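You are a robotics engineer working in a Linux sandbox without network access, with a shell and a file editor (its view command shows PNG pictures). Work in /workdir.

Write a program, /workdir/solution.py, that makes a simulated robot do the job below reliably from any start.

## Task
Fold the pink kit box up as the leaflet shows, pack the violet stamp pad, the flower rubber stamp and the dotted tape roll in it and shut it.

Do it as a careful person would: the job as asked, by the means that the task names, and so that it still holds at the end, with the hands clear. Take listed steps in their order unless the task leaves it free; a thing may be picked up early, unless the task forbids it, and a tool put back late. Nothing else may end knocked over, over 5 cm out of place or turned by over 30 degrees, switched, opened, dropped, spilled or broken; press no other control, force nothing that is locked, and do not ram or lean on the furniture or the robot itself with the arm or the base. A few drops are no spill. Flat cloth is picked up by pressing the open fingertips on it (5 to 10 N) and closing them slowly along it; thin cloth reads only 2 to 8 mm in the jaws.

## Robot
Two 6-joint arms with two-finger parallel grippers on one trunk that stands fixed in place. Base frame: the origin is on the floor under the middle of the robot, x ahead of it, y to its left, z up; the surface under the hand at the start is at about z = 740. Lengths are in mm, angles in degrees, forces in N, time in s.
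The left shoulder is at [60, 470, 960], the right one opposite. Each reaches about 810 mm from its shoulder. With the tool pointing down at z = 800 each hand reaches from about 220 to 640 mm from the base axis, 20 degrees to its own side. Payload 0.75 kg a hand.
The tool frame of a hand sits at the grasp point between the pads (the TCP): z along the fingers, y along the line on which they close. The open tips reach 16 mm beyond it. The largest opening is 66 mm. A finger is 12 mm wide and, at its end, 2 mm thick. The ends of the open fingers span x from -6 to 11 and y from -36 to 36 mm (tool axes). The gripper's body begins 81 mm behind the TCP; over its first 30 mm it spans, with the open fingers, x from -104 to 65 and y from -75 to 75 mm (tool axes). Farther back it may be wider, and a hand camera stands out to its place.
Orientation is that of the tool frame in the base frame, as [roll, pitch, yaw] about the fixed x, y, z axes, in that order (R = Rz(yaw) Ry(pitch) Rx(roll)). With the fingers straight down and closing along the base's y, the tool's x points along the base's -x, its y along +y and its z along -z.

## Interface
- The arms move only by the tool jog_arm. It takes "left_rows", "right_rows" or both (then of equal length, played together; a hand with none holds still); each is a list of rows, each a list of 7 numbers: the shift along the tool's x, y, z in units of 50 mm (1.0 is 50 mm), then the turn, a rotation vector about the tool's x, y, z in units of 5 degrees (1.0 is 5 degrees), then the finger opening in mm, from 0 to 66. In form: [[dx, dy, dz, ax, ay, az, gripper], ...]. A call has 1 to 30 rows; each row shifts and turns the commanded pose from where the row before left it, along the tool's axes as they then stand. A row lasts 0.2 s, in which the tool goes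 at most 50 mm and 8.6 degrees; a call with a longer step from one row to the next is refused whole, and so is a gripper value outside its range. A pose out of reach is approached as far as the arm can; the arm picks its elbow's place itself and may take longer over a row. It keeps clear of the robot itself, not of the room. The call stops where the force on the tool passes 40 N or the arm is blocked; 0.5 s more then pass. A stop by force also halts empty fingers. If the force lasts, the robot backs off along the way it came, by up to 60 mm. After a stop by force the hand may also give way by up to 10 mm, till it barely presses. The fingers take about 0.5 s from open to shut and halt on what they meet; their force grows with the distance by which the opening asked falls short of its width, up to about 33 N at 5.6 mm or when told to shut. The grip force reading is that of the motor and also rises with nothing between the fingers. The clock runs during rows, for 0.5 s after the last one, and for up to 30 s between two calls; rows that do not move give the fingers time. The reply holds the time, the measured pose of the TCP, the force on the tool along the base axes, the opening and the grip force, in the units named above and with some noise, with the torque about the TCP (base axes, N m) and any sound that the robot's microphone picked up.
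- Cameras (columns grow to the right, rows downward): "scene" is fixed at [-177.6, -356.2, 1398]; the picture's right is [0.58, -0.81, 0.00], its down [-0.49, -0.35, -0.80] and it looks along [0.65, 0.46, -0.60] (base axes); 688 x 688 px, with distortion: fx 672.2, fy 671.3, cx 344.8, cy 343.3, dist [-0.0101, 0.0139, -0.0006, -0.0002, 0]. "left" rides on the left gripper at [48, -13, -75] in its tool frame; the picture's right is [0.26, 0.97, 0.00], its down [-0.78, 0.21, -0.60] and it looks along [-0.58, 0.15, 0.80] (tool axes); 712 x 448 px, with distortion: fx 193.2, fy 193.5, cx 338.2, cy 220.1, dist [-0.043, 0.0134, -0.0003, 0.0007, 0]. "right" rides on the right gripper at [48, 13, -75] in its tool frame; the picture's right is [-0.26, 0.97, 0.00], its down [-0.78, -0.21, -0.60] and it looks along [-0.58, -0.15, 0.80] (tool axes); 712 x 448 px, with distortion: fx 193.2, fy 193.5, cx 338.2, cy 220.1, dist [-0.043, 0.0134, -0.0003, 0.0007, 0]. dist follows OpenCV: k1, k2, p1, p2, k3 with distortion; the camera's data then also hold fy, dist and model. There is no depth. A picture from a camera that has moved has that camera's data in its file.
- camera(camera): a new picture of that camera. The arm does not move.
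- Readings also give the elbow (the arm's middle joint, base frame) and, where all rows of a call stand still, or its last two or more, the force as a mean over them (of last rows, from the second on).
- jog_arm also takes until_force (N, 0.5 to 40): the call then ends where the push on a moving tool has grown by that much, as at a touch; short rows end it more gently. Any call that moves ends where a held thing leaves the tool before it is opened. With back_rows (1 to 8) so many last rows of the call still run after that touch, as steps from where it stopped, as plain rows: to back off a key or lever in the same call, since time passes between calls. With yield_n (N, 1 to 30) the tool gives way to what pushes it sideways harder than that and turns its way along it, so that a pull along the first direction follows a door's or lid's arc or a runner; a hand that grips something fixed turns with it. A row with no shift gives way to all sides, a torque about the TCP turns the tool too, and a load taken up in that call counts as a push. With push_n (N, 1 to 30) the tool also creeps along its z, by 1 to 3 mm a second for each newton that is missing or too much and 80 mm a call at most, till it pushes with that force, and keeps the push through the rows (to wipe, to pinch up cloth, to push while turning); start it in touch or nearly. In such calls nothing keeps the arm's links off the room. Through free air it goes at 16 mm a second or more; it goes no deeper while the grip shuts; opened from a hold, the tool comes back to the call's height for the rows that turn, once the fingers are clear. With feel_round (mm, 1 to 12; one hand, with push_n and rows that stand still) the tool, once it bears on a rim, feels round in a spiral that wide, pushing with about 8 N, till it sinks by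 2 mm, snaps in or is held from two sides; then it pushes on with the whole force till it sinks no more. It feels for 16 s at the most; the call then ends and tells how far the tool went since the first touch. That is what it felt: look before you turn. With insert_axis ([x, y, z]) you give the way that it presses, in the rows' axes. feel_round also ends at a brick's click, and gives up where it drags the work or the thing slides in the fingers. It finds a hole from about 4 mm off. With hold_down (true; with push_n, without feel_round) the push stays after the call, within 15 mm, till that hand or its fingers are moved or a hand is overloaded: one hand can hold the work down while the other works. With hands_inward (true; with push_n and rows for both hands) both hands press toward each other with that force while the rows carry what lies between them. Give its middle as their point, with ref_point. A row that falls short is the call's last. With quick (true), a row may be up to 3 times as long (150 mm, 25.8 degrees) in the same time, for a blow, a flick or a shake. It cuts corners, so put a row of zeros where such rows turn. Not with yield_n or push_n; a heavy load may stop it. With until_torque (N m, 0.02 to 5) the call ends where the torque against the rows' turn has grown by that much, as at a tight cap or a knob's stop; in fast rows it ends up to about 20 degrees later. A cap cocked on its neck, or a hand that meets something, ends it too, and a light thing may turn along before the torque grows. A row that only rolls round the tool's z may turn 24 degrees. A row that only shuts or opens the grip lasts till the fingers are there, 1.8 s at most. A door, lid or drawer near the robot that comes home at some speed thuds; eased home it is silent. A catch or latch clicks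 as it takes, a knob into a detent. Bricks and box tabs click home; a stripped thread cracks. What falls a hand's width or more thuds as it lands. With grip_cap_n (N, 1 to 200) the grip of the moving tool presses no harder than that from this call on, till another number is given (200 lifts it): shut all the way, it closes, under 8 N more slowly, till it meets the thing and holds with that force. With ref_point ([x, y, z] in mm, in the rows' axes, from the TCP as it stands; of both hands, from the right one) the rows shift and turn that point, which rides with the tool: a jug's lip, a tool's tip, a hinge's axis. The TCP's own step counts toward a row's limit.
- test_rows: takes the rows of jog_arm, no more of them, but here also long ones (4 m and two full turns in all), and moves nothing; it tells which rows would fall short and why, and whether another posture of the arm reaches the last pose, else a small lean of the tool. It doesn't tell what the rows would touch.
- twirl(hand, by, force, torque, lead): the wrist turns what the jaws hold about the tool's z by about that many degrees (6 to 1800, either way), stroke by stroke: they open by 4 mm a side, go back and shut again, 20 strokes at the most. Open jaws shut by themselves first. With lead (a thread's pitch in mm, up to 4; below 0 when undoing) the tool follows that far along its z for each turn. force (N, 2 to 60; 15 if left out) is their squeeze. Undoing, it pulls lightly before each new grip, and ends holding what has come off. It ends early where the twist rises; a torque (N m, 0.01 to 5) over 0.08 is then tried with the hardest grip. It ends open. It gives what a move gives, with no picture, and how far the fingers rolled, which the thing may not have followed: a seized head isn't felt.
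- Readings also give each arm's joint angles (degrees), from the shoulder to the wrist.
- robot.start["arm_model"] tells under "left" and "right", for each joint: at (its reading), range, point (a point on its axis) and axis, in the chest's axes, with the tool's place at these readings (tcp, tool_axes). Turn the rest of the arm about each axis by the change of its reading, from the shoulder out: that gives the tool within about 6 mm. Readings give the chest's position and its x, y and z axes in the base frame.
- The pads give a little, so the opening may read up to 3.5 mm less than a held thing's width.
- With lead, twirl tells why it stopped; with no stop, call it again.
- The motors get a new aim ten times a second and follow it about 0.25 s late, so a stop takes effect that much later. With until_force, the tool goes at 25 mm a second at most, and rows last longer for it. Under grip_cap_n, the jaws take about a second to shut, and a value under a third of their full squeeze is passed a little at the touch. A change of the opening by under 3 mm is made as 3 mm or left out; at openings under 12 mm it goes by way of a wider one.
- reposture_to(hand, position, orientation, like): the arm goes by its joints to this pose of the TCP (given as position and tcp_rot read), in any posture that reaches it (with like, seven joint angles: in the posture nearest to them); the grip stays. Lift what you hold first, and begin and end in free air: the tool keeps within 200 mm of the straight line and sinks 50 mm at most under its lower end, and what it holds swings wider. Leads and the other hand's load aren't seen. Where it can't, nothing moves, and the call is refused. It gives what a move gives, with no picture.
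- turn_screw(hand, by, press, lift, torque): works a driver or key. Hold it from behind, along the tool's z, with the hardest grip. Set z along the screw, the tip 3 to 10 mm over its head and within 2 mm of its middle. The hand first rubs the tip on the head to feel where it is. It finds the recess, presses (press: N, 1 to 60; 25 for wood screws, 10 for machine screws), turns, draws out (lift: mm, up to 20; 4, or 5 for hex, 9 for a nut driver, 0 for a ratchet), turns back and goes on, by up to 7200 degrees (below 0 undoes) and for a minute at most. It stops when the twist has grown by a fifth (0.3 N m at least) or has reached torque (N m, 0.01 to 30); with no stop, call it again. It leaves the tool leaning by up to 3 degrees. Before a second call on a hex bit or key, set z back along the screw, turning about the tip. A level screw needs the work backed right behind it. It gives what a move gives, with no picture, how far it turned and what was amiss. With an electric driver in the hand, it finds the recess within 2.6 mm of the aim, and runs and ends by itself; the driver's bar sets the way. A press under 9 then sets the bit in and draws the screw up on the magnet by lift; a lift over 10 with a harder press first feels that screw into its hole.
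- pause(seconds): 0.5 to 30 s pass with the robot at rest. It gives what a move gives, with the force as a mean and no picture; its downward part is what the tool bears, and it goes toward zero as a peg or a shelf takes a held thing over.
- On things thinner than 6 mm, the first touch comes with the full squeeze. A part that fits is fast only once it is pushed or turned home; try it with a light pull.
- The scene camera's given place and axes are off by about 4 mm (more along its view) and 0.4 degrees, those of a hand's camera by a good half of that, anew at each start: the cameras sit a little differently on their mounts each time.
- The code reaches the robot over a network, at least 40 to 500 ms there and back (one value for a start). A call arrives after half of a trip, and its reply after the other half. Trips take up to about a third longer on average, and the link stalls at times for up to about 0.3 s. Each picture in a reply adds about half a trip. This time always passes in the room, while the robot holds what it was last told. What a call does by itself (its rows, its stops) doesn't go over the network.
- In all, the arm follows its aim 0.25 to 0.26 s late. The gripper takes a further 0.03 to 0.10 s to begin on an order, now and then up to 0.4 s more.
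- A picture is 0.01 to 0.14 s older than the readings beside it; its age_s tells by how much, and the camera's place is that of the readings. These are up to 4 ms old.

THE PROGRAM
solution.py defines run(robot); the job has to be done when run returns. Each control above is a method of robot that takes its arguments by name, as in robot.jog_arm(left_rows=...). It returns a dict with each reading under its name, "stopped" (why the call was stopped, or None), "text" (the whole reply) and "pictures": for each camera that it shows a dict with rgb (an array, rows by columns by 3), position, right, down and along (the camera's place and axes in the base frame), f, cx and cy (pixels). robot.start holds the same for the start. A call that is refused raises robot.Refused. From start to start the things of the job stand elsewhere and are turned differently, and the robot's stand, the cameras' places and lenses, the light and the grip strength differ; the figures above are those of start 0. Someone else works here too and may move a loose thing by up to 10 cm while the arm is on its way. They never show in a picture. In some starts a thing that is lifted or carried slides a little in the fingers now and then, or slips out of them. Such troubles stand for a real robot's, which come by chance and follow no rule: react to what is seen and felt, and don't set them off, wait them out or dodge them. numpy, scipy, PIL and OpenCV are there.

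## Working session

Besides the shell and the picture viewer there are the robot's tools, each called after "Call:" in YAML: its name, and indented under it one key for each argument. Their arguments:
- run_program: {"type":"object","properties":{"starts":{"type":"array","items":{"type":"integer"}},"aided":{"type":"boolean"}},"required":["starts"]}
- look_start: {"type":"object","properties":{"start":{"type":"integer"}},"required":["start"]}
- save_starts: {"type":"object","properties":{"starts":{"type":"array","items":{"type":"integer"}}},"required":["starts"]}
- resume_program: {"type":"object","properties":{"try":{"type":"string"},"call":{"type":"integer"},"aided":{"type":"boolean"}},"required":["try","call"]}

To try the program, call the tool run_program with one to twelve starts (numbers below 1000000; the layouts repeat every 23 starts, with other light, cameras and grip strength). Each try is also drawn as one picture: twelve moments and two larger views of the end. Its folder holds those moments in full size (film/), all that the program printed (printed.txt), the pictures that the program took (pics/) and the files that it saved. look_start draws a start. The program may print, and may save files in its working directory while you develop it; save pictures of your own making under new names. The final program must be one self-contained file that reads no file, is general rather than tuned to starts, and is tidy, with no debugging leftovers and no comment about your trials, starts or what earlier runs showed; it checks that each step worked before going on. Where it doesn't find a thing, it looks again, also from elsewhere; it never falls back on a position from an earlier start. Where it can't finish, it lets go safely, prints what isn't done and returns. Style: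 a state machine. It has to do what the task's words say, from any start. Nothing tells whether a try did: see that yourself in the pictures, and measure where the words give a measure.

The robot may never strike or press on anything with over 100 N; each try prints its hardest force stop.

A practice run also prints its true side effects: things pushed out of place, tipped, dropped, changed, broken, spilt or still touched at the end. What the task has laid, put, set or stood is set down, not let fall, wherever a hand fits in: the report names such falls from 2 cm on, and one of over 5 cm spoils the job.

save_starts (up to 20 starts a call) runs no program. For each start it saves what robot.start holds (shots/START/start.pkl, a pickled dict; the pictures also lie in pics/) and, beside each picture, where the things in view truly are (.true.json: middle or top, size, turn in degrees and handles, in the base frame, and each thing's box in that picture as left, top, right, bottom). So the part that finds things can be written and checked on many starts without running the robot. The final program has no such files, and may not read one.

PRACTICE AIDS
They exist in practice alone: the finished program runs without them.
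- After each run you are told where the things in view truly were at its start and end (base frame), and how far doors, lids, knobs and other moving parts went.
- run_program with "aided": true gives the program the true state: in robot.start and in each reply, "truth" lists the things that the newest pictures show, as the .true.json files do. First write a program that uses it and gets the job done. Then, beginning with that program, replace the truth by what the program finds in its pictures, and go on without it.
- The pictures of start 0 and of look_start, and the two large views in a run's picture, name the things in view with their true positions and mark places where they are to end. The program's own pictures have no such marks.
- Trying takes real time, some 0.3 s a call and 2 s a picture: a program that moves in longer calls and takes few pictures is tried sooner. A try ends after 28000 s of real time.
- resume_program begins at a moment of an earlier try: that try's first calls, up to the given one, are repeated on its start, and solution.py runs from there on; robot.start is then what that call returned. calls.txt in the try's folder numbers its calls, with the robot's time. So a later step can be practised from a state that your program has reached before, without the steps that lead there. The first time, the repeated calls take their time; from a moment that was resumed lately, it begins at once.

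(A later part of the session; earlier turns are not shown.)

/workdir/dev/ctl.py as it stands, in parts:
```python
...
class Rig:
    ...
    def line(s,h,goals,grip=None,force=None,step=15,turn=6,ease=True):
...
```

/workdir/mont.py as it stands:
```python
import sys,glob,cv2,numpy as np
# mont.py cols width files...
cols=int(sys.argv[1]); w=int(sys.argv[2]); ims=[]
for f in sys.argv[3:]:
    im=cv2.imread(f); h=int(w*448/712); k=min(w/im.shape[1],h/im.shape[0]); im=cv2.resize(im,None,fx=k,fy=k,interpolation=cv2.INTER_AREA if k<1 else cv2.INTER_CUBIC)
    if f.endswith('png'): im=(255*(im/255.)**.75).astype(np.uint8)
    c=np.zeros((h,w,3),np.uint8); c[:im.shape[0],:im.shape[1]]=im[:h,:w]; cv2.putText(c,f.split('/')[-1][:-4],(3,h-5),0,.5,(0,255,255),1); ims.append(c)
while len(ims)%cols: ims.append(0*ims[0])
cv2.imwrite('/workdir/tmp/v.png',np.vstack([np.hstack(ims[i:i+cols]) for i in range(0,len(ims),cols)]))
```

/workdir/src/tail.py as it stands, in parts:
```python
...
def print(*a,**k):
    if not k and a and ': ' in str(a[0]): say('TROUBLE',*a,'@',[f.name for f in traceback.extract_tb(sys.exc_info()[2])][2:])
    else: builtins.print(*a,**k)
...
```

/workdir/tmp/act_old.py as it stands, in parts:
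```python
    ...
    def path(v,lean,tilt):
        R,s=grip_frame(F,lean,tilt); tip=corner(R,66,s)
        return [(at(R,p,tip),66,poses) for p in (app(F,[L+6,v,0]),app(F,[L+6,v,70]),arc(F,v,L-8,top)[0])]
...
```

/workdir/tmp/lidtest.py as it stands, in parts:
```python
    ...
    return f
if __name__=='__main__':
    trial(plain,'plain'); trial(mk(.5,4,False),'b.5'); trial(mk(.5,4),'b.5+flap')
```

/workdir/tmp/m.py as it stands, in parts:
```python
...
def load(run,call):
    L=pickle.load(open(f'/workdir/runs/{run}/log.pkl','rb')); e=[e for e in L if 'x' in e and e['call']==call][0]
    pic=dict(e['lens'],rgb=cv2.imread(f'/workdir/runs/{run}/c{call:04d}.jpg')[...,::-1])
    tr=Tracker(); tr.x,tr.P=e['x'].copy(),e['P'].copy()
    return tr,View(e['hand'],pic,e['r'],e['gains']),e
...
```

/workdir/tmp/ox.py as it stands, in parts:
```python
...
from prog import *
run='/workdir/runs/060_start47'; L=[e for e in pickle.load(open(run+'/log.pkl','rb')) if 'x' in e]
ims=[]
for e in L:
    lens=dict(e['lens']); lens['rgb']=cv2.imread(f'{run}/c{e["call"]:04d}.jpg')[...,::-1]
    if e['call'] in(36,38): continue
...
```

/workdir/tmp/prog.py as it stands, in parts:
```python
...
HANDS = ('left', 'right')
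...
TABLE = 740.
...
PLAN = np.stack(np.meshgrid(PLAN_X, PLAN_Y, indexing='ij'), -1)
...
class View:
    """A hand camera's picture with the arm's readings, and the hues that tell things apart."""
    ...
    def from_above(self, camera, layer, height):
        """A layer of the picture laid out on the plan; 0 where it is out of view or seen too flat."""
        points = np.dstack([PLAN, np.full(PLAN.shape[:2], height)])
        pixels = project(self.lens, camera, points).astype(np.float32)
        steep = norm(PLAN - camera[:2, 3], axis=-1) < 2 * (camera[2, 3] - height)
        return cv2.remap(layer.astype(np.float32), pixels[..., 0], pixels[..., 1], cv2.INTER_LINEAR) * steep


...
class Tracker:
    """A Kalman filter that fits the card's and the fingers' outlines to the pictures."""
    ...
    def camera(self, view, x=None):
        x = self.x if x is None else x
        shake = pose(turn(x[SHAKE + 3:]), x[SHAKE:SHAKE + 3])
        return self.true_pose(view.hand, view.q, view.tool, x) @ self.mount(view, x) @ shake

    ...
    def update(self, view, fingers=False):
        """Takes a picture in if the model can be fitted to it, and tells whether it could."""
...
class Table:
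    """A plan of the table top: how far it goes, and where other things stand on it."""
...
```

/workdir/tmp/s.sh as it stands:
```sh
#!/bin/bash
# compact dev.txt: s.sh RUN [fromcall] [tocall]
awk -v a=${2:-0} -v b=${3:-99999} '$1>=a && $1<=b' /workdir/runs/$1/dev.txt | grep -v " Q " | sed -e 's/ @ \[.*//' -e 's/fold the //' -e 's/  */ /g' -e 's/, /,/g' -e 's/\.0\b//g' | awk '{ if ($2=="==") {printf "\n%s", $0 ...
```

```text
truly, at the end (base frame, mm): pink kit box middle [399.0, -112.0, 741.0], turned -3.0 degrees; violet stamp pad middle [398.0, -106.0, 751.0], turned 87.0 degrees; pink kit box inside top [399.0, -110.0, 743.0], turned -3.0 degrees; dotted tape roll middle [455.0, -115.0, 752.0], turned 71.0 degrees; pink kit box wall top middle [395.0, -180.0, 791.0], turned to 80.1 degrees (shut 90.0, open 0.0); pink kit box left front ear middle [332.0, -177.0, 766.0], turned to 89.6 degrees (shut 90.0, open 0.0); pink kit box front wall middle [395.0, -184.0, 766.0], turned to 89.5 degrees (shut 90.0, open 0.0); spacing quad middle [243.0, -629.0, 749.0], turned -90.0 degrees; pink kit box inner wall middle [395.0, -176.0, 768.0], turned to 98.9 degrees (shut 90.0, open 0.0); pink kit box lid flap middle [395.0, -172.0, 764.0], turned to 84.6 degrees (shut 90.0, open 0.0); spine bar middle [351.0, 630.0, 751.0], turned -90.0 degrees; poster letter h middle [165.0, -629.0, 752.0], turned -90.0 degrees; purple swatch pad middle [419.0, 630.0, 752.0], turned -90.0 degrees; pink kit box left side middle [307.0, -107.0, 766.0], turned to 89.7 degrees (shut 90.0, open 0.0); slatted paper rest middle [410.0, 630.0, 744.0], turned -90.0 degrees; pink kit box left lid wing middle [312.0, -102.0, 769.0], turned to 88.6 degrees (shut 90.0, open 0.0)
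truly, parts that move: pink kit box back wall turns from 90 (shut) to 0 (open) degrees: -0 at the start, -0.8 to 90.5 on the way, 87.7 at the end; pink kit box left side turns from 90 (shut) to 0 (open) degrees: 0 at the start, 0 to 135.3 on the way, 89.7 at the end; pink kit box left back ear turns from 90 (shut) to 0 (open) degrees: 0 at the start, -2.7 to 146.1 on the way, 89.4 at the end; pink kit box right side turns from 90 (shut) to 0 (open) degrees: 0 at the start, 0 to 131.5 on the way, 89.7 at the end; pink kit box front wall turns from 90 (shut) to 0 (open) degrees: -0 at the start, -0.1 to 90.6 on the way, 89.5 at the end; pink kit box right back ear turns from 90 (shut) to 0 (open) degrees: 0 at the start, -1.2 to 147.1 on the way, 89.4 at the end; pink kit box lid turns from 90 (shut) to 0 (open) degrees: -0 at the start, -0.4 to 95.2 on the way, 95.2 at the end; pink kit box wall top turns from 90 (shut) to 0 (open) degrees: -0 at the start, -0.1 to 96.9 on the way, 80.1 at the end
The box is folded, packed and shut.

start 70: the program ran to its end; ended at 2052 s after 826 calls; force stops 0; side effects: none; picture: runs/064_start70/film.png
truly, at the start (base frame, mm): pink kit box middle [416.0, 83.0, 741.0], turned 1.0 degrees; violet stamp pad middle [397.0, -254.0, 748.0], turned 99.0 degrees; pink kit box inside top [416.0, 84.0, 743.0], turned 1.0 degrees; flower rubber stamp middle [592.0, -123.0, 749.0], turned -104.0 degrees; dotted tape roll middle [618.0, -196.0, 749.0], turned 80.0 degrees; pink kit box inner wall middle [420.0, -69.0, 741.0], turned to -0.0 degrees (shut 90.0, open 0.0); pink kit box wall top middle [420.0, -42.0, 741.0], turned to -0.0 degrees (shut 90.0, open 0.0); pink kit box front wall middle [419.0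, -14.0, 741.0], turned to -0.0 degrees (shut 90.0, open 0.0); pink kit box left side middle [300.0, 80.0, 741.0], turned to 0.0 degrees (shut 90.0, open 0.0); pink kit box left front ear middle [303.0, -18.0, 741.0], turned to -0.0 degrees (shut 90.0, open 0.0); pink kit box left back ear middle [298.0, 175.0, 741.0], turned to 0.0 degrees (shut 90.0, open 0.0); pink kit box right front ear middle [535.0, -12.0, 741.0], turned to -0.0 degrees (shut 90.0, open 0.0); pink kit box back wall middle [414.0, 179.0, 741.0], turned to -0.0 degrees (shut 90.0, open 0.0); pink kit box left lid wing middle [306.0, 270.0, 741.0], turned to 0.0 degrees (shut 90.0, open 0.0); pink kit box lid middle [412.0, 270.0, 741.0], turned to -0.0 degrees (shut 90.0, open 0.0); pink kit box right side middle [533.0, 85.0, 741.0], turned to 0.0 degrees (shut 90.0, open 0.0)
truly, at the end (base frame, mm): pink kit box middle [393.0, -123.0, 741.0], turned 1.0 degrees; violet stamp pad middle [393.0, -121.0, 751.0], turned 90.0 degrees; pink kit box inside top [393.0, -121.0, 743.0], turned 1.0 degrees; flower rubber stamp middle [345.0, -121.0, 752.0], turned 1.0 degrees; red swatch pad middle [345.0, 580.0, 752.0], turned -90.0 degrees; pink kit box wall top middle [394.0, -191.0, 791.0], turned to 80.4 degrees (shut 90.0, open 0.0); pink kit box left front ear middle [332.0, -192.0, 766.0], turned to 89.6 degrees (shut 90.0, open 0.0); spine bar middle [401.0, 580.0, 751.0], turned -90.0 degrees; pink kit box front wall middle [395.0, -195.0, 766.0], turned to 89.5 degrees (shut 90.0, open 0.0); pink kit box inner wall middle [394.0, -188.0, 768.0], turned to 98.6 degrees (shut 90.0, open 0.0); pink kit box lid flap middle [394.0, -183.0, 771.0], turned to 87.3 degrees (shut 90.0, open 0.0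); purple swatch pad middle [469.0, 580.0, 752.0], turned -90.0 degrees; slatted paper rest middle [460.0, 580.0, 744.0], turned -90.0 degrees; pink kit box left lid wing middle [306.0, -120.0, 772.0], turned to 89.8 degrees (shut 90.0, open 0.0); pink kit box left side middle [302.0, -124.0, 766.0], turned to 89.7 degrees (shut 90.0, open 0.0); pink kit box lid middle [393.0, -116.0, 791.0], turned to 92.3 degrees (shut 90.0, open 0.0)
truly, parts that move: pink kit box inner wall turns from 90 (shut) to 0 (open) degrees: -0 at the start, -0.2 to 108.4 on the way, 98.6 at the end; pink kit box wall top turns from 90 (shut) to 0 (open) degrees: -0 at the start, -0.1 to 96.9 on the way, 80.4 at the end; pink kit box front wall turns from 90 (shut) to 0 (open) degrees: -0 at the start, -0.1 to 90.9 on the way, 89.5 at the end; pink kit box left side turns from 90 (shut) to 0 (open) degrees: 0 at the start, 0 to 137.2 on the way, 89.7 at the end; pink kit box left front ear turns from 90 (shut) to 0 (open) degrees: -0 at the start, -5.6 to 146.2 on the way, 89.6 at the end; pink kit box left back ear turns from 90 (shut) to 0 (open) degrees: 0 at the start, -5.5 to 147.2 on the way, 89.4 at the end; pink kit box right front ear turns from 90 (shut) to 0 (open) degrees: -0 at the start, -1.2 to 128.5 on the way, 89.6 at the end; pink kit box back wall turns from 90 (shut) to 0 (open) degrees: -0 at the start, -0.8 to 90.5 on the way, 87.4 at the end
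The box is folded, packed and shut.

start 71: the program ran to its end; ended at 2227 s after 856 calls; force stops 0; side effects: none; picture: runs/064_start71/film.png
truly, at the start (base frame, mm): pink kit box middle [452.0, 19.0, 741.0], turned -18.0 degrees; violet stamp pad middle [312.0, -181.0, 748.0], turned -14.0 degrees; pink kit box inside top [453.0, 20.0, 743.0], turned -18.0 degrees; flower rubber stamp middle [508.0, -218.0, 749.0], turned -102.0 degrees; dotted tape roll middle [413.0, -328.0, 749.0], turned -96.0 degrees; pink kit box left side middle [342.0, 54.0, 741.0], turned to 0.0 degrees (shut 90.0, open 0.0); pink kit box left front ear middle [312.0, -39.0, 741.0], turned to -0.0 degrees (shut 90.0, open 0.0); pink kit box left back ear middle [371.0, 145.0, 741.0], turned to 0.0 degrees (shut 90.0, open 0.0); pink kit box front wall middle [423.0, -73.0, 741.0], turned to -0.0 degrees (shut 90.0, open 0.0); pink kit box wall top middle [415.0, -100.0, 741.0], turned to -0.0 degrees (shut 90.0, open 0.0); pink kit box inner wall middle [407.0, -126.0, 741.0], turned to -0.0 degrees (shut 90.0, open 0.0); pink kit box back wall middle [481.0, 110.0, 741.0], turned to -0.0 degrees (shut 90.0, open 0.0); pink kit box left lid wing middle [409.0, 232.0, 741.0], turned to 0.0 degrees (shut 90.0, open 0.0); pink kit box right front ear middle [534.0, -109.0, 741.0], turned to -0.0 degrees (shut 90.0, open 0.0); pink kit box lid middle [509.0, 197.0, 741.0], turned to -0.0 degrees (shut 90.0, open 0.0); pink kit box right side middle [563.0, -16.0, 741.0], turned to 0.0 degrees (shut 90.0, open 0.0)
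truly, at the end (base frame, mm): pink kit box middle [401.0, -119.0, 741.0], turned -3.0 degrees; violet stamp pad middle [401.0, -119.0, 751.0], turned -92.0 degrees; pink kit box inside top [402.0, -117.0, 743.0], turned -3.0 degrees; dotted tape roll middle [458.0, -120.0, 752.0], turned -98.0 degrees; red swatch pad middle [295.0, 580.0, 752.0], turned -90.0 degrees; spine bar middle [351.0, 580.0, 751.0], turned -90.0 degrees; pink kit box wall top middle [398.0, -188.0, 791.0], turned to 80.1 degrees (shut 90.0, open 0.0); pink kit box left front ear middle [336.0, -185.0, 766.0], turned to 89.6 degrees (shut 90.0, open 0.0); purple swatch pad middle [419.0, 580.0, 752.0], turned -90.0 degrees; slatted paper rest middle [410.0, 580.0, 744.0], turned -90.0 degrees; pink kit box front wall middle [398.0, -191.0, 766.0], turned to 89.5 degrees (shut 90.0, open 0.0); pink kit box inner wall middle [399.0, -184.0, 768.0], turned to 98.9 degrees (shut 90.0, open 0.0); pink kit box lid flap middle [399.0, -179.0, 769.0], turned to 86.8 degrees (shut 90.0, open 0.0); pink kit box left lid wing middle [315.0, -111.0, 771.0], turned to 89.6 degrees (shut 90.0, open 0.0); pink kit box left side middle [310.0, -115.0, 766.0], turned to 89.6 degrees (shut 90.0, open 0.0); orange swatch pad middle [497.0, 580.0, 752.0], turned -90.0 degrees
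truly, parts that move: pink kit box left side turns from 90 (shut) to 0 (open) degrees: 0 at the start, 0 to 136.1 on the way, 89.6 at the end; pink kit box left front ear turns from 90 (shut) to 0 (open) degrees: -0 at the start, -3.2 to 147.2 on the way, 89.6 at the end; pink kit box left back ear turns from 90 (shut) to 0 (open) degrees: 0 at the start, -3.2 to 146.4 on the way, 89.4 at the end; pink kit box front wall turns from 90 (shut) to 0 (open) degrees: -0 at the start, -0.1 to 90.5 on the way, 89.5 at the end; pink kit box wall top turns from 90 (shut) to 0 (open) degrees: -0 at the start, -0.1 to 98.2 on the way, 80.1 at the end; pink kit box inner wall turns from 90 (shut) to 0 (open) degrees: -0 at the start, -0 to 108.4 on the way, 98.9 at the end; pink kit box back wall turns from 90 (shut) to 0 (open) degrees: -0 at the start, -0.7 to 90.5 on the way, 87.5 at the end; pink kit box left lid wing turns from 90 (shut) to 0 (open) degrees: 0 at the start, 0 to 154.2 on the way, 89.6 at the end
The box is folded, packed and shut.

start 72: the program ran to its end; ended at 2187 s after 856 calls; force stops 0; side effects: none; picture: runs/064_start72/film.png
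truly, at the start (base frame, mm): pink kit box middle [392.0, 198.0, 741.0], turned -2.0 degrees; violet stamp pad middle [494.0, -183.0, 748.0], turned -4.0 degrees; pink kit box inside top [392.0, 200.0, 743.0], turned -2.0 degrees; flower rubber stamp middle [468.0, -32.0, 749.0], turned 159.0 degrees; dotted tape roll middle [546.0, -16.0, 749.0], turned 24.0 degrees; pink kit box back wall middle [395.0, 294.0, 741.0], turned to -0.0 degrees (shut 90.0, open 0.0); pink kit box left side middle [276.0, 202.0, 741.0], turned to -0.0 degrees (shut 90.0, open 0.0); pink kit box left back ear middle [279.0, 297.0, 741.0], turned to 0.0 degrees (shut 90.0, open 0.0); pink kit box lid middle [398.0, 385.0, 741.0], turned to -0.0 degrees (shut 90.0, open 0.0); pink kit box front wall middle [388.0, 102.0, 741.0], turned to -0.0 degrees (shut 90.0, open 0.0); pink kit box right side middle [508.0, 194.0, 741.0], turned to 0.0 degrees (shut 90.0, open 0.0); pink kit box right back ear middle [511.0, 290.0, 741.0], turned to 0.0 degrees (shut 90.0, open 0.0); pink kit box inner wall middle [387.0, 46.0, 741.0], turned to -0.0 degrees (shut 90.0, open 0.0); pink kit box left lid wing middle [293.0, 392.0, 741.0], turned to 0.0 degrees (shut 90.0, open 0.0); pink kit box left front ear middle [272.0, 104.0, 741.0], turned to -0.0 degrees (shut 90.0, open 0.0); pink kit box wall top middle [388.0, 74.0, 741.0], turned to -0.0 degrees (shut 90.0, open 0.0)
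truly, at the end (base frame, mm): pink kit box middle [396.0, -123.0, 741.0], turned -2.0 degrees; violet stamp pad middle [397.0, -118.0, 751.0], turned -91.0 degrees; pink kit box inside top [396.0, -121.0, 743.0], turned -2.0 degrees; spacing quad middle [293.0, -579.0, 749.0], turned -90.0 degrees; poster letter h middle [215.0, -579.0, 752.0], turned -90.0 degrees; pink kit box wall top middle [394.0, -191.0, 791.0], turned to 80.3 degrees (shut 90.0, open 0.0); pink kit box left front ear middle [331.0, -189.0, 766.0], turned to 89.6 degrees (shut 90.0, open 0.0); pink kit box front wall middle [394.0, -194.0, 766.0], turned to 89.5 degrees (shut 90.0, open 0.0); pink kit box inner wall middle [394.0, -187.0, 768.0], turned to 98.7 degrees (shut 90.0, open 0.0); pink kit box lid flap middle [394.0, -183.0, 765.0], turned to 85.2 degrees (shut 90.0, open 0.0); poster letter n middle [371.0, -645.0, 752.0], turned -90.0 degrees; pink kit box left side middle [304.0, -120.0, 766.0], turned to 89.7 degrees (shut 90.0, open 0.0); pink kit box left lid wing middle [309.0, -115.0, 769.0], turned to 90.0 degrees (shut 90.0, open 0.0); pink kit box lid middle [396.0, -116.0, 788.0], turned to 94.6 degrees (shut 90.0, open 0.0); red swatch pad middle [345.0, 680.0, 752.0], turned -90.0 degrees; spine bar middle [401.0, 680.0, 751.0], turned -90.0 degrees
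truly, parts that move: pink kit box back wall turns from 90 (shut) to 0 (open) degrees: -0 at the start, -0.8 to 90.5 on the way, 87.6 at the end; pink kit box left side turns from 90 (shut) to 0 (open) degrees: -0 at the start, -0 to 136.4 on the way, 89.7 at the end; pink kit box left back ear turns from 90 (shut) to 0 (open) degrees: 0 at the start, -3.9 to 145.9 on the way, 89.4 at the end; pink kit box lid turns from 90 (shut) to 0 (open) degrees: -0 at the start, -0.7 to 94.6 on the way, 94.6 at the end; pink kit box front wall turns from 90 (shut) to 0 (open) degrees: -0 at the start, -0.1 to 90.8 on the way, 89.5 at the end; pink kit box right side turns from 90 (shut) to 0 (open) degrees: 0 at the start, 0 to 134.6 on the way, 89.7 at the end; pink kit box right back ear turns from 90 (shut) to 0 (open) degrees: 0 at the start, -1.5 to 147.8 on the way, 89.4 at the end; pink kit box inner wall turns from 90 (shut) to 0 (open) degrees: -0 at the start, -0.2 to 109.1 on the way, 98.7 at the end
The box is folded, packed and shut.
```

```bash
cd /workdir; for s in 47 62 63 64 65 66 67 69 70 71 72; do echo "--- $s"; grep -h "TROUBLE\|STOP\|tight\|item?\|fit \|thud" runs/064_start$s/dev.txt | cut -c1-130 | tr '\n' '|'; echo; sed -n '/== shut/,$p' runs/064_start$s/dev.txt | tr '\n' '|'; echo; done; echo; sed -n '/== fold the right front ear/,$p' runs/064_start68/dev.txt | cut -c1-170
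```

```text
--- 47
284  item? tape roll 0.12 [ 610. -198.    0.] 18 ([618.0, -196.0, 749.0], 80.0, 0)|335 fit left 0.67|457 fit left 0.69|600 fit left 0.58|610 STOP stopped in row 7 (right hand): the held thing left the tool; the comma|612 STOP stopped in row 6 (right hand): the held thing left the tool; the comma|629 fit right 0.69|629 fit right 0.49|948 fit left 0.62|1017  item? stamp pad 0.13 [ 524. -310.   83.] 17 ([534.0, -317.0, 748.0], 0.0, 0)|1017  item? tape roll 0.37 [ 619. -203.    0.] 18 ([618.0, -196.0, 749.0], 80.0, 0)|1082  item? tape roll 0.38 [447. -64.   0.] 18 ([448.0, -59.0, 752.0], 79.0, 0)|1090 fit right 0.7|1129 fit right 0.69|
1082 == shut the lid 2084|1087  insp [392, -70, -1]  l 3/0.6 bw 42/45.0|1090 fit right 0.7|1122  insp [392, -93, -2]  l 93/95.1 bw 87/87.6|1129 fit right 0.69|1129  insp [392, -93, -2]  l 91/95.1|
--- 62
42  item? tape roll 0.19 [ 566. -154.    0.] 18 ([560.0, -146.0, 749.0], -110.0, 0)|447 fit right 0.65|447 fit right 0.51|544 fit left 0.58|764  item? tape roll 0.37 [447. -86.   0.] 18 ([447.0, -94.0, 752.0], -111.0, 0)|773 fit right 0.64|813 fit right 0.64|
764 == shut the lid 1924|770  insp [392, -89, -1]  l 1/0.5 bw 42/44.8|773 fit right 0.64|806  insp [392, -117, -2]  l 92/94.0 bw 85/87.5|813 fit right 0.64|813  insp [391, -118, -2]  l 93/94.0|
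--- 63
42  item? tape roll 0.21 [ 354. -204.    0.] 18 ([354.0, -202.0, 749.0], -28.0, 0)|54 STOP stopped in row 6 (right hand): the held thing left the tool; the comma|55 TROUBLE place the blank: the stamp pad is not in the fingers @ ['bring_to', 'clear_the_way', 'g', 'move_item']|72 STOP stopped in row 7 (right hand): the held thing left the tool; the comma|73 TROUBLE place the blank: the stamp pad is not in the fingers @ ['bring_to', 'clear_the_way', 'g', 'move_item']|87 TROUBLE place the blank: the stamp pad is not in the fingers @ ['bring_to', 'clear_the_way', 'g', 'move_item']|93  item? stamp pad 0.24 [ 312. -378.  126.] 17 ([312.0, -376.0, 748.0], -55.0, 0)|93  item? rubber stamp 0.29 [ 518. -232.  105.] 19 ([513.0, -232.0, 749.0], 23.0, 0)|93  item? tape roll 0.24 [ 354. -202.    0.] 18 ([354.0, -202.0, 749.0], -28.0, 0)|95  item? stamp pad 0.34 [ 309. -379.  123.] 17 ([312.0, -376.0, 748.0], -55.0, 0)|512 fit right 0.63|512 fit right 0.62|634 fit left 0.7|668 fit left 0.69|726 fit left 0.69|734 fit right 0.7|796  item? stamp pad 0.13 [ 537. -346.    0.] 17 ([529.0, -340.0, 748.0], 0.0, 0)|857  item? tape roll 0.37 [449. -80.   0.] 18 ([444.0, -75.0, 752.0], -89.0, 0)|907 fit right 0.62|
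857 == shut the lid 2104|862  insp [394, -79, 0]  l 0/0.3 bw 43/44.2|900  insp [399, -105, 0]  l 94/95.0 bw 84/87.6|907 fit right 0.62|907  insp [395, -105, -1]  l 93/95.0|
--- 64
217 fit left 0.67|331  item? stamp pad 0.33 [455. 205. 177.] 17 ([595.0, -175.0, 748.0], 33.0, 0)|331 TROUBLE fold the right front ear: there is no way to carry the stamp pad @ ['fold_ear', 'bring_to', 'clear_the_way', 'g', 'mov|336  item? stamp pad 0.38 [ 597. -178.   35.] 17 ([595.0, -175.0, 748.0], 33.0, 0)|364 fit left 0.65|391 fit right 0.66|402 fit right 0.59|417 fit right 0.63|477 fit left 0.6|510 fit right 0.68|510 fit right 0.48|522 fit left 0.47|555 fit left 0.61|656 fit left 0.66|688 fit left 0.65|748 fit left 0.64|872 fit left 0.5|909 fit right 0.68|909  item? rubber stamp 0.32 [ 518. -305.  138.] 19 ([521.0, -315.0, 749.0], 45.0, 0)|930  item? rubber stamp 0.27 [ 518. -306.  142.] 19 ([521.0, -315.0, 749.0], 45.0, 0)|1016 fit right 0.58|
971 == shut the lid 2491|976  insp [386, -67, 0]  l 2/0.5 bw 44/44.4|1011  insp [387, -88, 0]  l 93/95.2 bw 83/87.6|1016 fit right 0.58|1016  insp [383, -91, 1]  l 91/95.2|
--- 65
43  item? rubber stamp 0.33 [ 335. -354.  101.] 19 ([330.0, -351.0, 749.0], 14.0, 0)|491 STOP stopped in row 6 (right hand): the held thing left the tool; the comma|508 fit right 0.69|508 fit right 0.57|512 fit right 0.64|578 fit left 0.69|745 TROUBLE pack the items: the stamp pad is not in the fingers @ ['pack', 'g', 'move_item']|812  item? tape roll 0.37 [448. -76.   0.] 18 ([440.0, -78.0, 752.0], -61.0, 0)|
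812 == shut the lid 1876|817  insp [391, -81, 0]  l 1/0.6 bw 43/45.0|854  insp [394, -100, -1]  l 94/95.2 bw 86/87.6|861  insp [394, -101, -2]  l 92/95.2|
--- 66
525 fit right 0.55|525 fit right 0.45|529 fit right 0.6|537 fit left 0.66|619 fit left 0.63|638 fit left 0.68|799  item? tape roll 0.4 [ 520. -406.    0.] 18 ([508.0, -398.0, 749.0], 99.0, 0)|819  item? tape roll 0.33 [ 521. -404.    0.] 18 ([508.0, -398.0, 749.0], 99.0, 0)|840  item? tape roll 0.28 [ 520. -400.    0.] 18 ([508.0, -398.0, 749.0], 99.0, 0)|859  item? tape roll 0.38 [444. -84.   0.] 18 ([432.0, -82.0, 752.0], 98.0, 0)|908 fit right 0.68|
859 == shut the lid 2033|865  insp [386, -85, -2]  l 5/0.6 bw 41/44.9|901  insp [390, -111, -2]  l 89/93.3 bw 85/87.5|908 fit right 0.68|908  insp [389, -111, -3]  l 91/93.3|
--- 67
42  item? stamp pad 0.29 [ 334. -286.   -4.] 17 ([334.0, -285.0, 748.0], -4.0, 0)|430 STOP stopped in row 6 (right hand): the held thing left the tool; the comma|447 fit right 0.56|480 fit left 0.66|559 fit left 0.67|754 TROUBLE pack the items: the rubber stamp is not in the fingers @ ['pack', 'g', 'move_item']|802  item? tape roll 0.38 [444. -96.   0.] 18 ([438.0, -94.0, 752.0], 114.0, 0)|810 fit right 0.63|852 fit right 0.62|852 fit right 0.61|
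802 == shut the lid 1905|807  insp [393, -100, 0]  l 1/0.5 bw 42/44.3|810 fit right 0.63|845  insp [398, -119, 0]  l 92/94.4 bw 90/87.6|852 fit right 0.62|852 fit right 0.61|852  insp [398, -121, -1]  l 93/94.4|
--- 69
49 TROUBLE place the blank: the stamp pad is not in the fingers @ ['bring_to', 'clear_the_way', 'g', 'move_item']|477 fit right 0.69|477 fit right 0.67|489 fit left 0.51|746  item? tape roll 0.32 [ 522. -199.    0.] 18 ([525.0, -204.0, 749.0], 72.0, 0)|766  item? tape roll 0.38 [ 522. -200.    0.] 18 ([525.0, -204.0, 749.0], 72.0, 0)|796 fit right 0.65|835 fit right 0.68|
787 == shut the lid 1897|793  insp [391, -87, -2]  l 5/0.5 bw 41/44.7|796 fit right 0.65|828  insp [394, -110, -2]  l 93/95.2 bw 85/87.7|835 fit right 0.68|835  insp [395, -110, -2]  l 92/95.2|
--- 70
42  item? rubber stamp 0.12 [ 584. -123.   77.] 42 ([592.0, -123.0, 749.0], -104.0, 0)|437 STOP stopped in row 7 (right hand): the held thing left the tool; the comma|439 STOP stopped in row 6 (right hand): the held thing left the tool; the comma|456 fit right 0.54|456 fit right 0.39|460 fit right 0.57|549 fit left 0.66|773  item? tape roll 0.38 [442. -96.   0.] 18 ([446.0, -93.0, 752.0], 51.0, 0)|781 fit right 0.63|823 fit right 0.67|
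773 == shut the lid 1897|778  insp [387, -101, 1]  l 4/0.6 bw 39/44.1|781 fit right 0.63|816  insp [391, -128, 0]  l 91/92.3 bw 86/87.4|823 fit right 0.67|823  insp [391, -126, 0]  l 91/92.3|
--- 71
484 fit right 0.64|484 fit right 0.25|496 fit left 0.53|581 fit left 0.65|739  item? stamp pad 0.18 [ 521. -326.   48.] 17 ([518.0, -324.0, 748.0], -134.0, 0)|803  item? tape roll 0.36 [456. -95.   0.] 18 ([456.0, -95.0, 752.0], -99.0, 0)|853 fit right 0.66|
803 == shut the lid 2052|809  insp [397, -95, -2]  l 4/0.6 bw 42/44.8|846  insp [401, -120, -2]  l 89/92.9 bw 84/87.5|853 fit right 0.66|853  insp [400, -119, -2]  l 93/92.9|
--- 72
236 fit left 0.68|413 fit right 0.68|469 STOP stopped in row 6 (right hand): the held thing left the tool; the comma|470 STOP stopped in row 1 (right hand): the held thing left the tool; the comma|487 fit right 0.59|487 fit right 0.49|807 fit right 0.66|810 fit right 0.66|853 fit right 0.61|
801 == shut the lid 2015|807 fit right 0.66|807  insp [392, -95, 0]  l 1/0.6 bw 43/45.1|810 fit right 0.66|846  insp [394, -121, -1]  l 92/94.6 bw 86/87.6|853 fit right 0.61|853  insp [394, -120, -1]  l 91/94.6|

385 == fold the right front ear 885
388  insp [403, 105, 0]  rfe 1/0.0 rs 78/78.7
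416  insp [392, -67, -4] (398.0, -58.0, -4.0)
441 fit right 0.58
441  insp [395, -65, -3]  rfe 79/76.4 rs 81/79.0
441 == fold the left front ear 1031
443 fit right 0.64
443  insp [394, -66, -3]  lfe -1/-0.7 ls 82/79.9
455 fit right 0.54
470 fit right 0.59
470  insp [394, -65, -4]  lfe 90/87.6 ls 84/80.5
470 == fold the front 1127
474  insp [393, -64, -4]  wt -1/-0.0
492  pry
497  insp [395, -59, -4]  wt 12/12.8
500 fit left 0.63
506 fit right 0.34
506 TROUBLE fold the front: the box is not where it was @ ['fold_front', 'roll_front', 'see']
515 == fold the front 1216
519  insp [390, -63, -5]  wt 12/12.7
547  insp [384, -74, -1] (393.0, -64.0, -1.0)
550 fit left 0.54
556 fit right 0.33
556 TROUBLE fold the front: the box is not where it was @ ['fold_front', 'roll_front', 'see']
565 == fold the front 1307
569 fit right 0.69
569  insp [382, -72, -2]  wt 13/12.7
572 fit left 0.47
578 fit right 0.14
603 TROUBLE fold the front: the inner wall is blocked @ ['fold_front', 'roll_front']
607 STOP stopped in row 7 (right hand): the force on the tool passed its limit 
613 == fold the front 1414
617 fit right 0.52
617 fit right 0.6
617  insp [384, -111, -5]  fw 18/28.3 iw -3/-0.9
621 fit right 0.5
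621  insp [386, -110, -5]  wt 34/24.2
623  item? stamp pad 0.49 [ 568. -312.  180.] 17 ([576.0, -298.0, 748.0], -180.0, 0)
623  item? rubber stamp 0.39 [ 552. -100.   94.] 19 ([558.0, -77.0, 749.0], 12.0, 0)
626 fit left 0.53
633 TROUBLE fold the front: a fingertip found nothing to press on @ ['fold_front', 'bring_to', 'drag', 'touch']
638 == fold the front 1462
642 fit right 0.47
642  insp [384, -102, -4]  wt 33/24.2
644  item? rubber stamp 0.45 [551. -91. 101.] 19 ([558.0, -77.0, 749.0], 12.0, 0)
644  item? tape roll 0.24 [ 475. -318.    0.] 18 ([481.0, -315.0, 749.0], -137.0, 0)
649 fit left 0.57
656 TROUBLE fold the front: a fingertip found nothing to press on @ ['fold_front', 'bring_to', 'drag', 'touch']
```

```bash
cd /workdir; R=runs/064_start68; python3 mont.py 2 712 $R/v0470.jpg $R/v0497.jpg $R/v0500.jpg $R/v0506.jpg $R/v0556.jpg $R/v0578.jpg; for r in runs/060_* runs/064_*; do echo -n "$r $(grep -c ' fit ' $r/dev.txt); "; done
```

```text
runs/060_start43 2; runs/060_start46 3; runs/060_start47 31; runs/060_start48 1; runs/060_start49 3; runs/060_start50 1; runs/060_start51 3; runs/060_start52 2; runs/060_start53 2; runs/060_start57 1; runs/060_start59 1; runs/060_start61 38; runs/064_start47 8; runs/064_start62 5; runs/064_start63 7; runs/064_start64 16; runs/064_start65 4; runs/064_start66 7; runs/064_start67 6; runs/064_start68 23; runs/064_start69 5; runs/064_start70 6; runs/064_start71 5; runs/064_start72 7; 
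```

View /workdir/tmp/v.png

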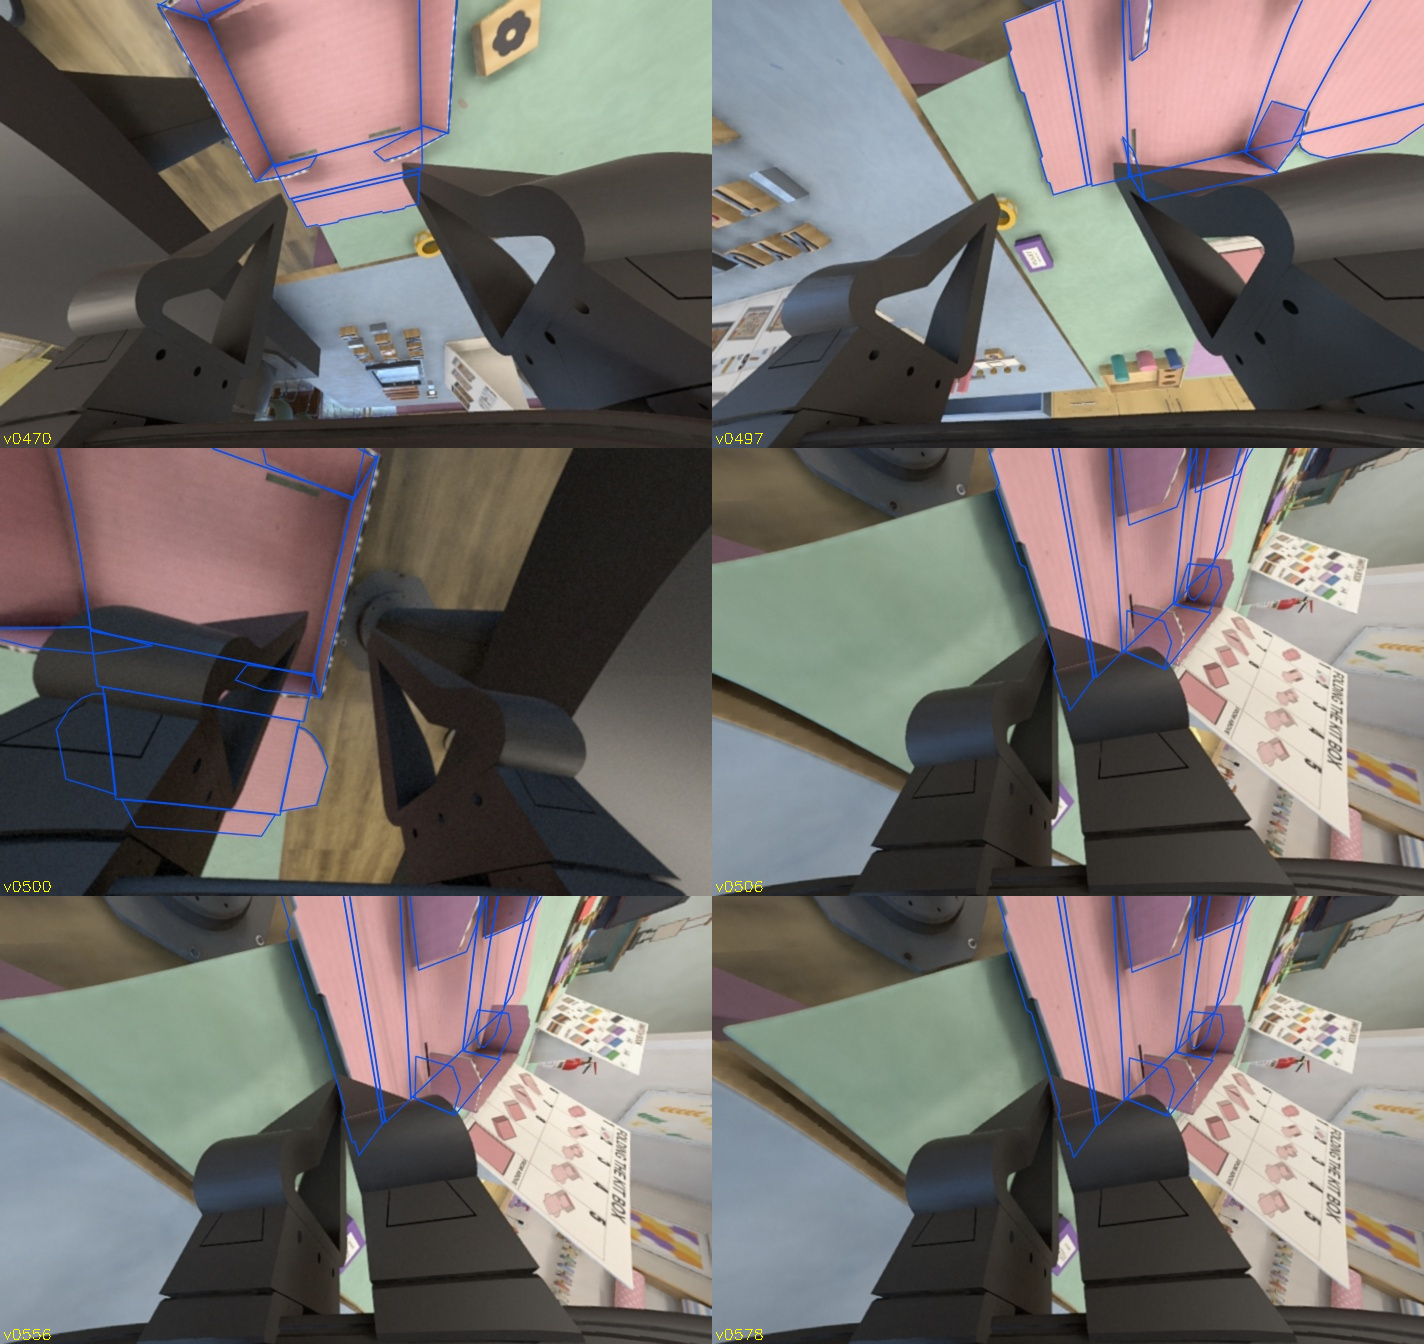

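```bash
cd /workdir; python3 - <<'E'
import pickle,glob,numpy as np,re
rows={}
for r in sorted(glob.glob('/workdir/runs/05[5-9]*')+glob.glob('/workdir/runs/06*')):
    s=int(r.split('start')[1]); out=None
    for f in glob.glob(r+'/m*.pkl'):
        try: d=pickle.load(open(f,'rb'))
        except Exception: continue
        if d['state']=='fold the left wing' and d['table']: out=(round(d['table']['edge']),round(d['tracker']['x'][24]))
        if d['state']=='fold the front' and d['table'] and not out: out=(round(d['table']['edge']),round(d['tracker']['x'][24]))
    if out: rows.setdefault(s%23,[]).append((s,*out))
for k in sorted(rows): print(k,rows[k])
E
```

```text
0 [(46, 220, 395), (69, 220, 401)]
1 [(47, 256, 392), (70, 256, 401)]
2 [(48, 220, 398), (71, 220, 402)]
3 [(49, 252, 398), (72, 252, 391)]
4 [(27, 220, 401), (50, 220, 408)]
5 [(28, 212, 401), (51, 208, 399)]
6 [(6, 224, 394), (6, 224, 394), (52, 224, 396)]
7 [(53, 212, 398)]
8 [(8, 208, 406), (8, 212, 394)]
9 [(9, 168, 395), (9, 168, 395)]
10 [(10, 220, 399), (10, 220, 399)]
11 [(11, 256, 398), (57, 260, 399)]
12 [(12, 264, 394), (12, 264, 397)]
13 [(13, 216, 395), (59, 212, 394)]
14 [(14, 204, 397), (14, 208, 397)]
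15 [(15, 320, 395), (15, 320, 383), (61, 320, 401), (61, 320, 395)]
16 [(16, 230, 397), (62, 230, 402)]
17 [(17, 224, 396), (63, 224, 402)]
18 [(18, 312, 372), (64, 312, 385)]
19 [(19, 224, 399), (65, 224, 389)]
20 [(20, 224, 399), (43, 228, 403), (66, 228, 400)]
21 [(21, 228, 398), (67, 224, 396)]
22 [(22, 292, 392), (68, 292, 383)]
```

```bash
cd /workdir/tmp; cat > edge.py <<'E'
import sys,pickle,glob,numpy as np,cv2
sys.path.insert(0,'/workdir/tmp')
from prog import *
def load(run):
    ms=sorted(glob.glob(run+'/m*.pkl'),key=lambda f:int(f.split('/m')[-1][:-4])); d=pickle.load(open(ms[1],'rb')); n=int(ms[1].split('/m')[-1][:-4])
    if d['state']!='place the blank': return None
    tr=Tracker(); tr.__dict__.update(d['tracker']); L=[e for e in pickle.load(open(run+'/log.pkl','rb')) if 'x' in e and e['call']<=n]
    V=[]
    for h in HANDS:
        E=[e for e in L[:-1] if e['hand']==h][-3:]
        for e in E:
            lens=dict(e['lens']); lens['rgb']=cv2.imread(f'{run}/c{e["call"]:04d}.jpg')[...,::-1]; V.append(View(h,lens,e['r'],e['gains']))
    return tr,V
if __name__=='__main__':
    ims=[]
    for run in ['059_start22','064_start68','060_start61','064_start64','059_start18','059_start12','060_start57','064_start70','064_start72','064_start62']:
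        tr,V=load('/workdir/runs/'+run); T=Table(tr,V)
        rgb=np.zeros((*PLAN.shape[:2],3)); w=np.zeros(PLAN.shape[:2])+1e-3
        for v in V:
            c=tr.camera(v); k=v.from_above(c,1-v.dark,TABLE); w+=k
            for i in range(3): rgb[...,i]+=v.from_above(c,v.rgb[...,2-i],TABLE)*k
        im=np.uint8(np.clip(rgb/w[...,None],0,255)); im=cv2.resize(im,None,fx=2,fy=2)
        cs,_=cv2.findContours(cv2.resize(np.uint8(T.top),None,fx=2,fy=2,interpolation=0),0,1); cv2.drawContours(im,cs,-1,(0,0,255),1)
        for x in (300,350): cv2.line(im,(0,(x-120)//2),(20,(x-120)//2),(255,255,255))
        cv2.putText(im,f'{run} {T.edge:.0f}',(25,15),0,.5,(0,255,255)); ims.append(im[:250])
    cv2.imwrite('v.png',np.vstack([np.hstack(ims[i:i+2]) for i in range(0,len(ims),2)]))
E
python3 edge.py
```

```text
(no output)
```

View /workdir/tmp/v.png

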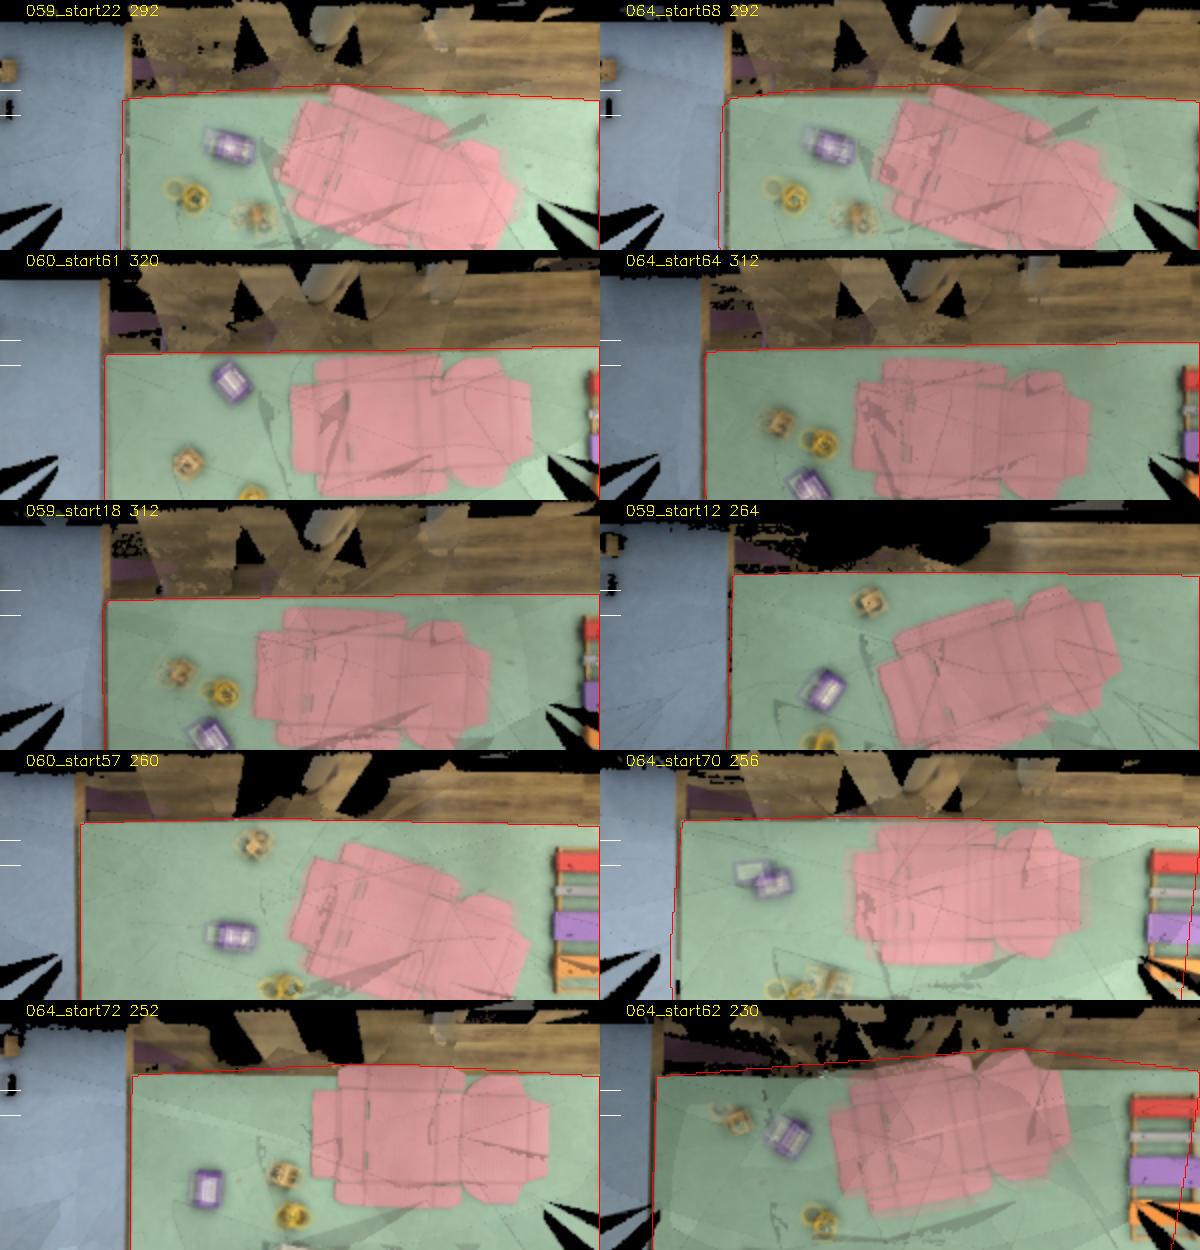

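```bash
cd /workdir; cat tmp/l.py; python3 tmp/l.py 064_start63 49 56 right; python3 tmp/l.py 064_start63 68 73 right;  python3 tmp/l.py 064_start63 82 87 right; python3 tmp/l.py 064_start63 100 110 right; echo; python3 tmp/l.py 064_start65 740 745 right; echo; python3 tmp/l.py 064_start69 45 49 right; echo;python3 tmp/l.py 064_start67 749 754 right
```

```text
import pickle,sys,numpy as np
sys.path.insert(0,'/workdir/tmp')
run,a,b=sys.argv[1],int(sys.argv[2]),int(sys.argv[3])
L=pickle.load(open(f'/workdir/runs/{run}/log.pkl','rb'))
for e in L:
    if a<=e['call']<=b and 'r' in e and 'x' not in e:
        r=e['r']; print(e['call'],round(r['time']),*[f"{h[0]} {np.round(r[h+'_position']).astype(int).tolist()} F{np.round(r[h+'_ft_force']).astype(int).tolist()} g{r[h+'_gripper_width']:.1f}" for h in (sys.argv[4:] or ('left','right')) if h+'_position' in r])
49 114 r [364, -372, 848] F[8, 2, -2] g65.9
50 116 r [363, -373, 819] F[1, 0, 3] g65.9
51 117 r [364, -371, 783] F[2, 0, 3] g65.9
52 119 r [363, -374, 758] F[1, 2, 3] g65.9
53 122 r [363, -375, 757] F[2, 0, 4] g45.3
54 124 r [364, -375, 803] F[1, 1, 0] g9.4
55 125 r [364, -376, 804] F[1, -1, -4] g0.0
56 131 r [366, -376, 805] F[3, -1, -3] g0.0
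68 156 r [367, -375, 784] F[-6, -1, 3] g65.6
69 157 r [363, -378, 758] F[0, 1, 3] g65.6
70 160 r [364, -380, 757] F[3, 2, 4] g45.3
71 162 r [364, -379, 804] F[0, 0, -6] g45.3
72 165 r [426, -363, 802] F[-3, -1, 0] g0.0
73 169 r [528, -336, 802] F[-10, -3, 1] g0.0
82 190 r [390, -348, 851] F[7, 3, -2] g65.8
83 191 r [390, -349, 828] F[2, 2, 3] g65.8
85 193 r [404, -368, 782] F[-7, -1, 3] g65.8
86 195 r [401, -370, 758] F[0, 1, 3] g65.8
87 199 r [400, -371, 757] F[0, 0, 2] g0.0
101 228 r [307, -373, 851] F[-1, -1, -6] g65.9
102 234 r [316, -379, 849] F[-6, -1, 1] g65.9
103 235 r [315, -379, 820] F[2, 0, 3] g65.9
104 237 r [314, -380, 786] F[0, 1, 3] g65.9
105 238 r [312, -381, 760] F[-4, -1, 3] g65.9
106 242 r [313, -381, 758] F[-2, -2, 5] g45.3
107 244 r [317, -378, 804] F[-1, -1, -6] g45.3
108 247 r [531, -336, 800] F[-13, -4, 2] g45.3
109 249 r [530, -337, 771] F[-4, 0, 2] g45.3
110 250 r [532, -338, 771] F[-11, -2, 4] g45.3

740 1731 r [504, -273, 952] F[14, 6, 2] g65.8
741 1733 r [503, -271, 830] F[0, 0, 2] g65.8
743 1735 r [521, -290, 784] F[-10, -3, 2] g65.8
744 1736 r [520, -292, 758] F[-1, 0, 3] g65.8
745 1742 r [520, -292, 756] F[3, 1, 3] g0.0

45 94 r [308, -75, 827] F[1, 1, 3] g66.0
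47 96 r [318, -96, 783] F[0, 1, 2] g66.0
48 98 r [319, -97, 759] F[2, 1, 3] g66.0
49 103 r [319, -98, 757] F[0, 2, 1] g0.0

749 1787 r [572, -367, 952] F[0, 0, -5] g65.9
750 1794 r [572, -396, 952] F[1, 0, -2] g65.9
751 1796 r [575, -398, 819] F[2, 1, 3] g65.9
752 1797 r [575, -397, 783] F[2, 0, 4] g60.1
753 1799 r [573, -397, 757] F[1, 0, 3] g60.1
754 1803 r [572, -396, 756] F[-5, -2, 4] g0.0
```

```bash
cd /workdir; R=runs/064_start64; python3 mont.py 2 712 $R/c0331.jpg $R/v0391.jpg $R/v0510.jpg $R/v0522.jpg; W=400 tmp/s.sh 064_start64 | sed -n 7,12p
```

```text
297 == left back ear 668 | [412,109,0] lbe -1/-1 ls 82/81.2 | [411,108,0] lbe 85/87.3 ls 82/81.5
325 == right front ear 759 | [411,111,-1] rfe 1/0 rs 79/78.9 |331 item? stamp pad 0.33 [455. 205. 177.] 17 ([595,-175,748],33,0) |331 TROUBLE right front ear: there is no way to carry the stamp pad
332 == right front ear 788 | [411,111,-1] rfe 1/0 rs 80/78.9 |336 item? stamp pad 0.38 [ 597. -178. 35.] 17 ([595,-175,748],33,0) |364 fit left 0.65 | [401,-51,-1] (406,-50,-2) | [401,-47,0] rfe 74/76.2 rs 81/79.1
389 == left front ear 930 |391 fit right 0.66 | [401,-47,-1] lfe 1/-0.9 ls 82/81.2 |402 fit right 0.59 |417 fit right 0.63 | [401,-48,-1] lfe 86/87.4 ls 84/81.7
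417 == front 1024 | [400,-47,-1] wt -2/-0 |440 pry | [402,-39,-1] wt 8/12.1 | [392,-69,-1] (398,-72,-3) |477 fit left 0.6 |500 heard: click,click |510 fit right 0.68 |510 fit right 0.48 | [385,-58,0] fw 90/89.5 iw 50/99 | [384,-58,0] (393,-60,0)
515 == left wing 1219 | [386,-57,1] lw -0/0.1 |522 fit left 0.47 |537 pry | [390,-59,0] lw 13/14.5 |555 fit left 0.61 |573 sweep 149 | [391,-61,0] lw 78/90.4 |607 sweep 170 | [390,-59,0] lw 78/103.6 |639 sweep 170 | [389,-59,-1] lw 78/103.6 |656 fit left 0.66 |671 sweep 170 | [389,-58,-1] lw 78/103.6 |688 fit left 0.65 |705 sweep 170 | [388,-58,-1] lw 78/103.6 |737 sweep 170 | [388,-58,-1] lw 106/
```

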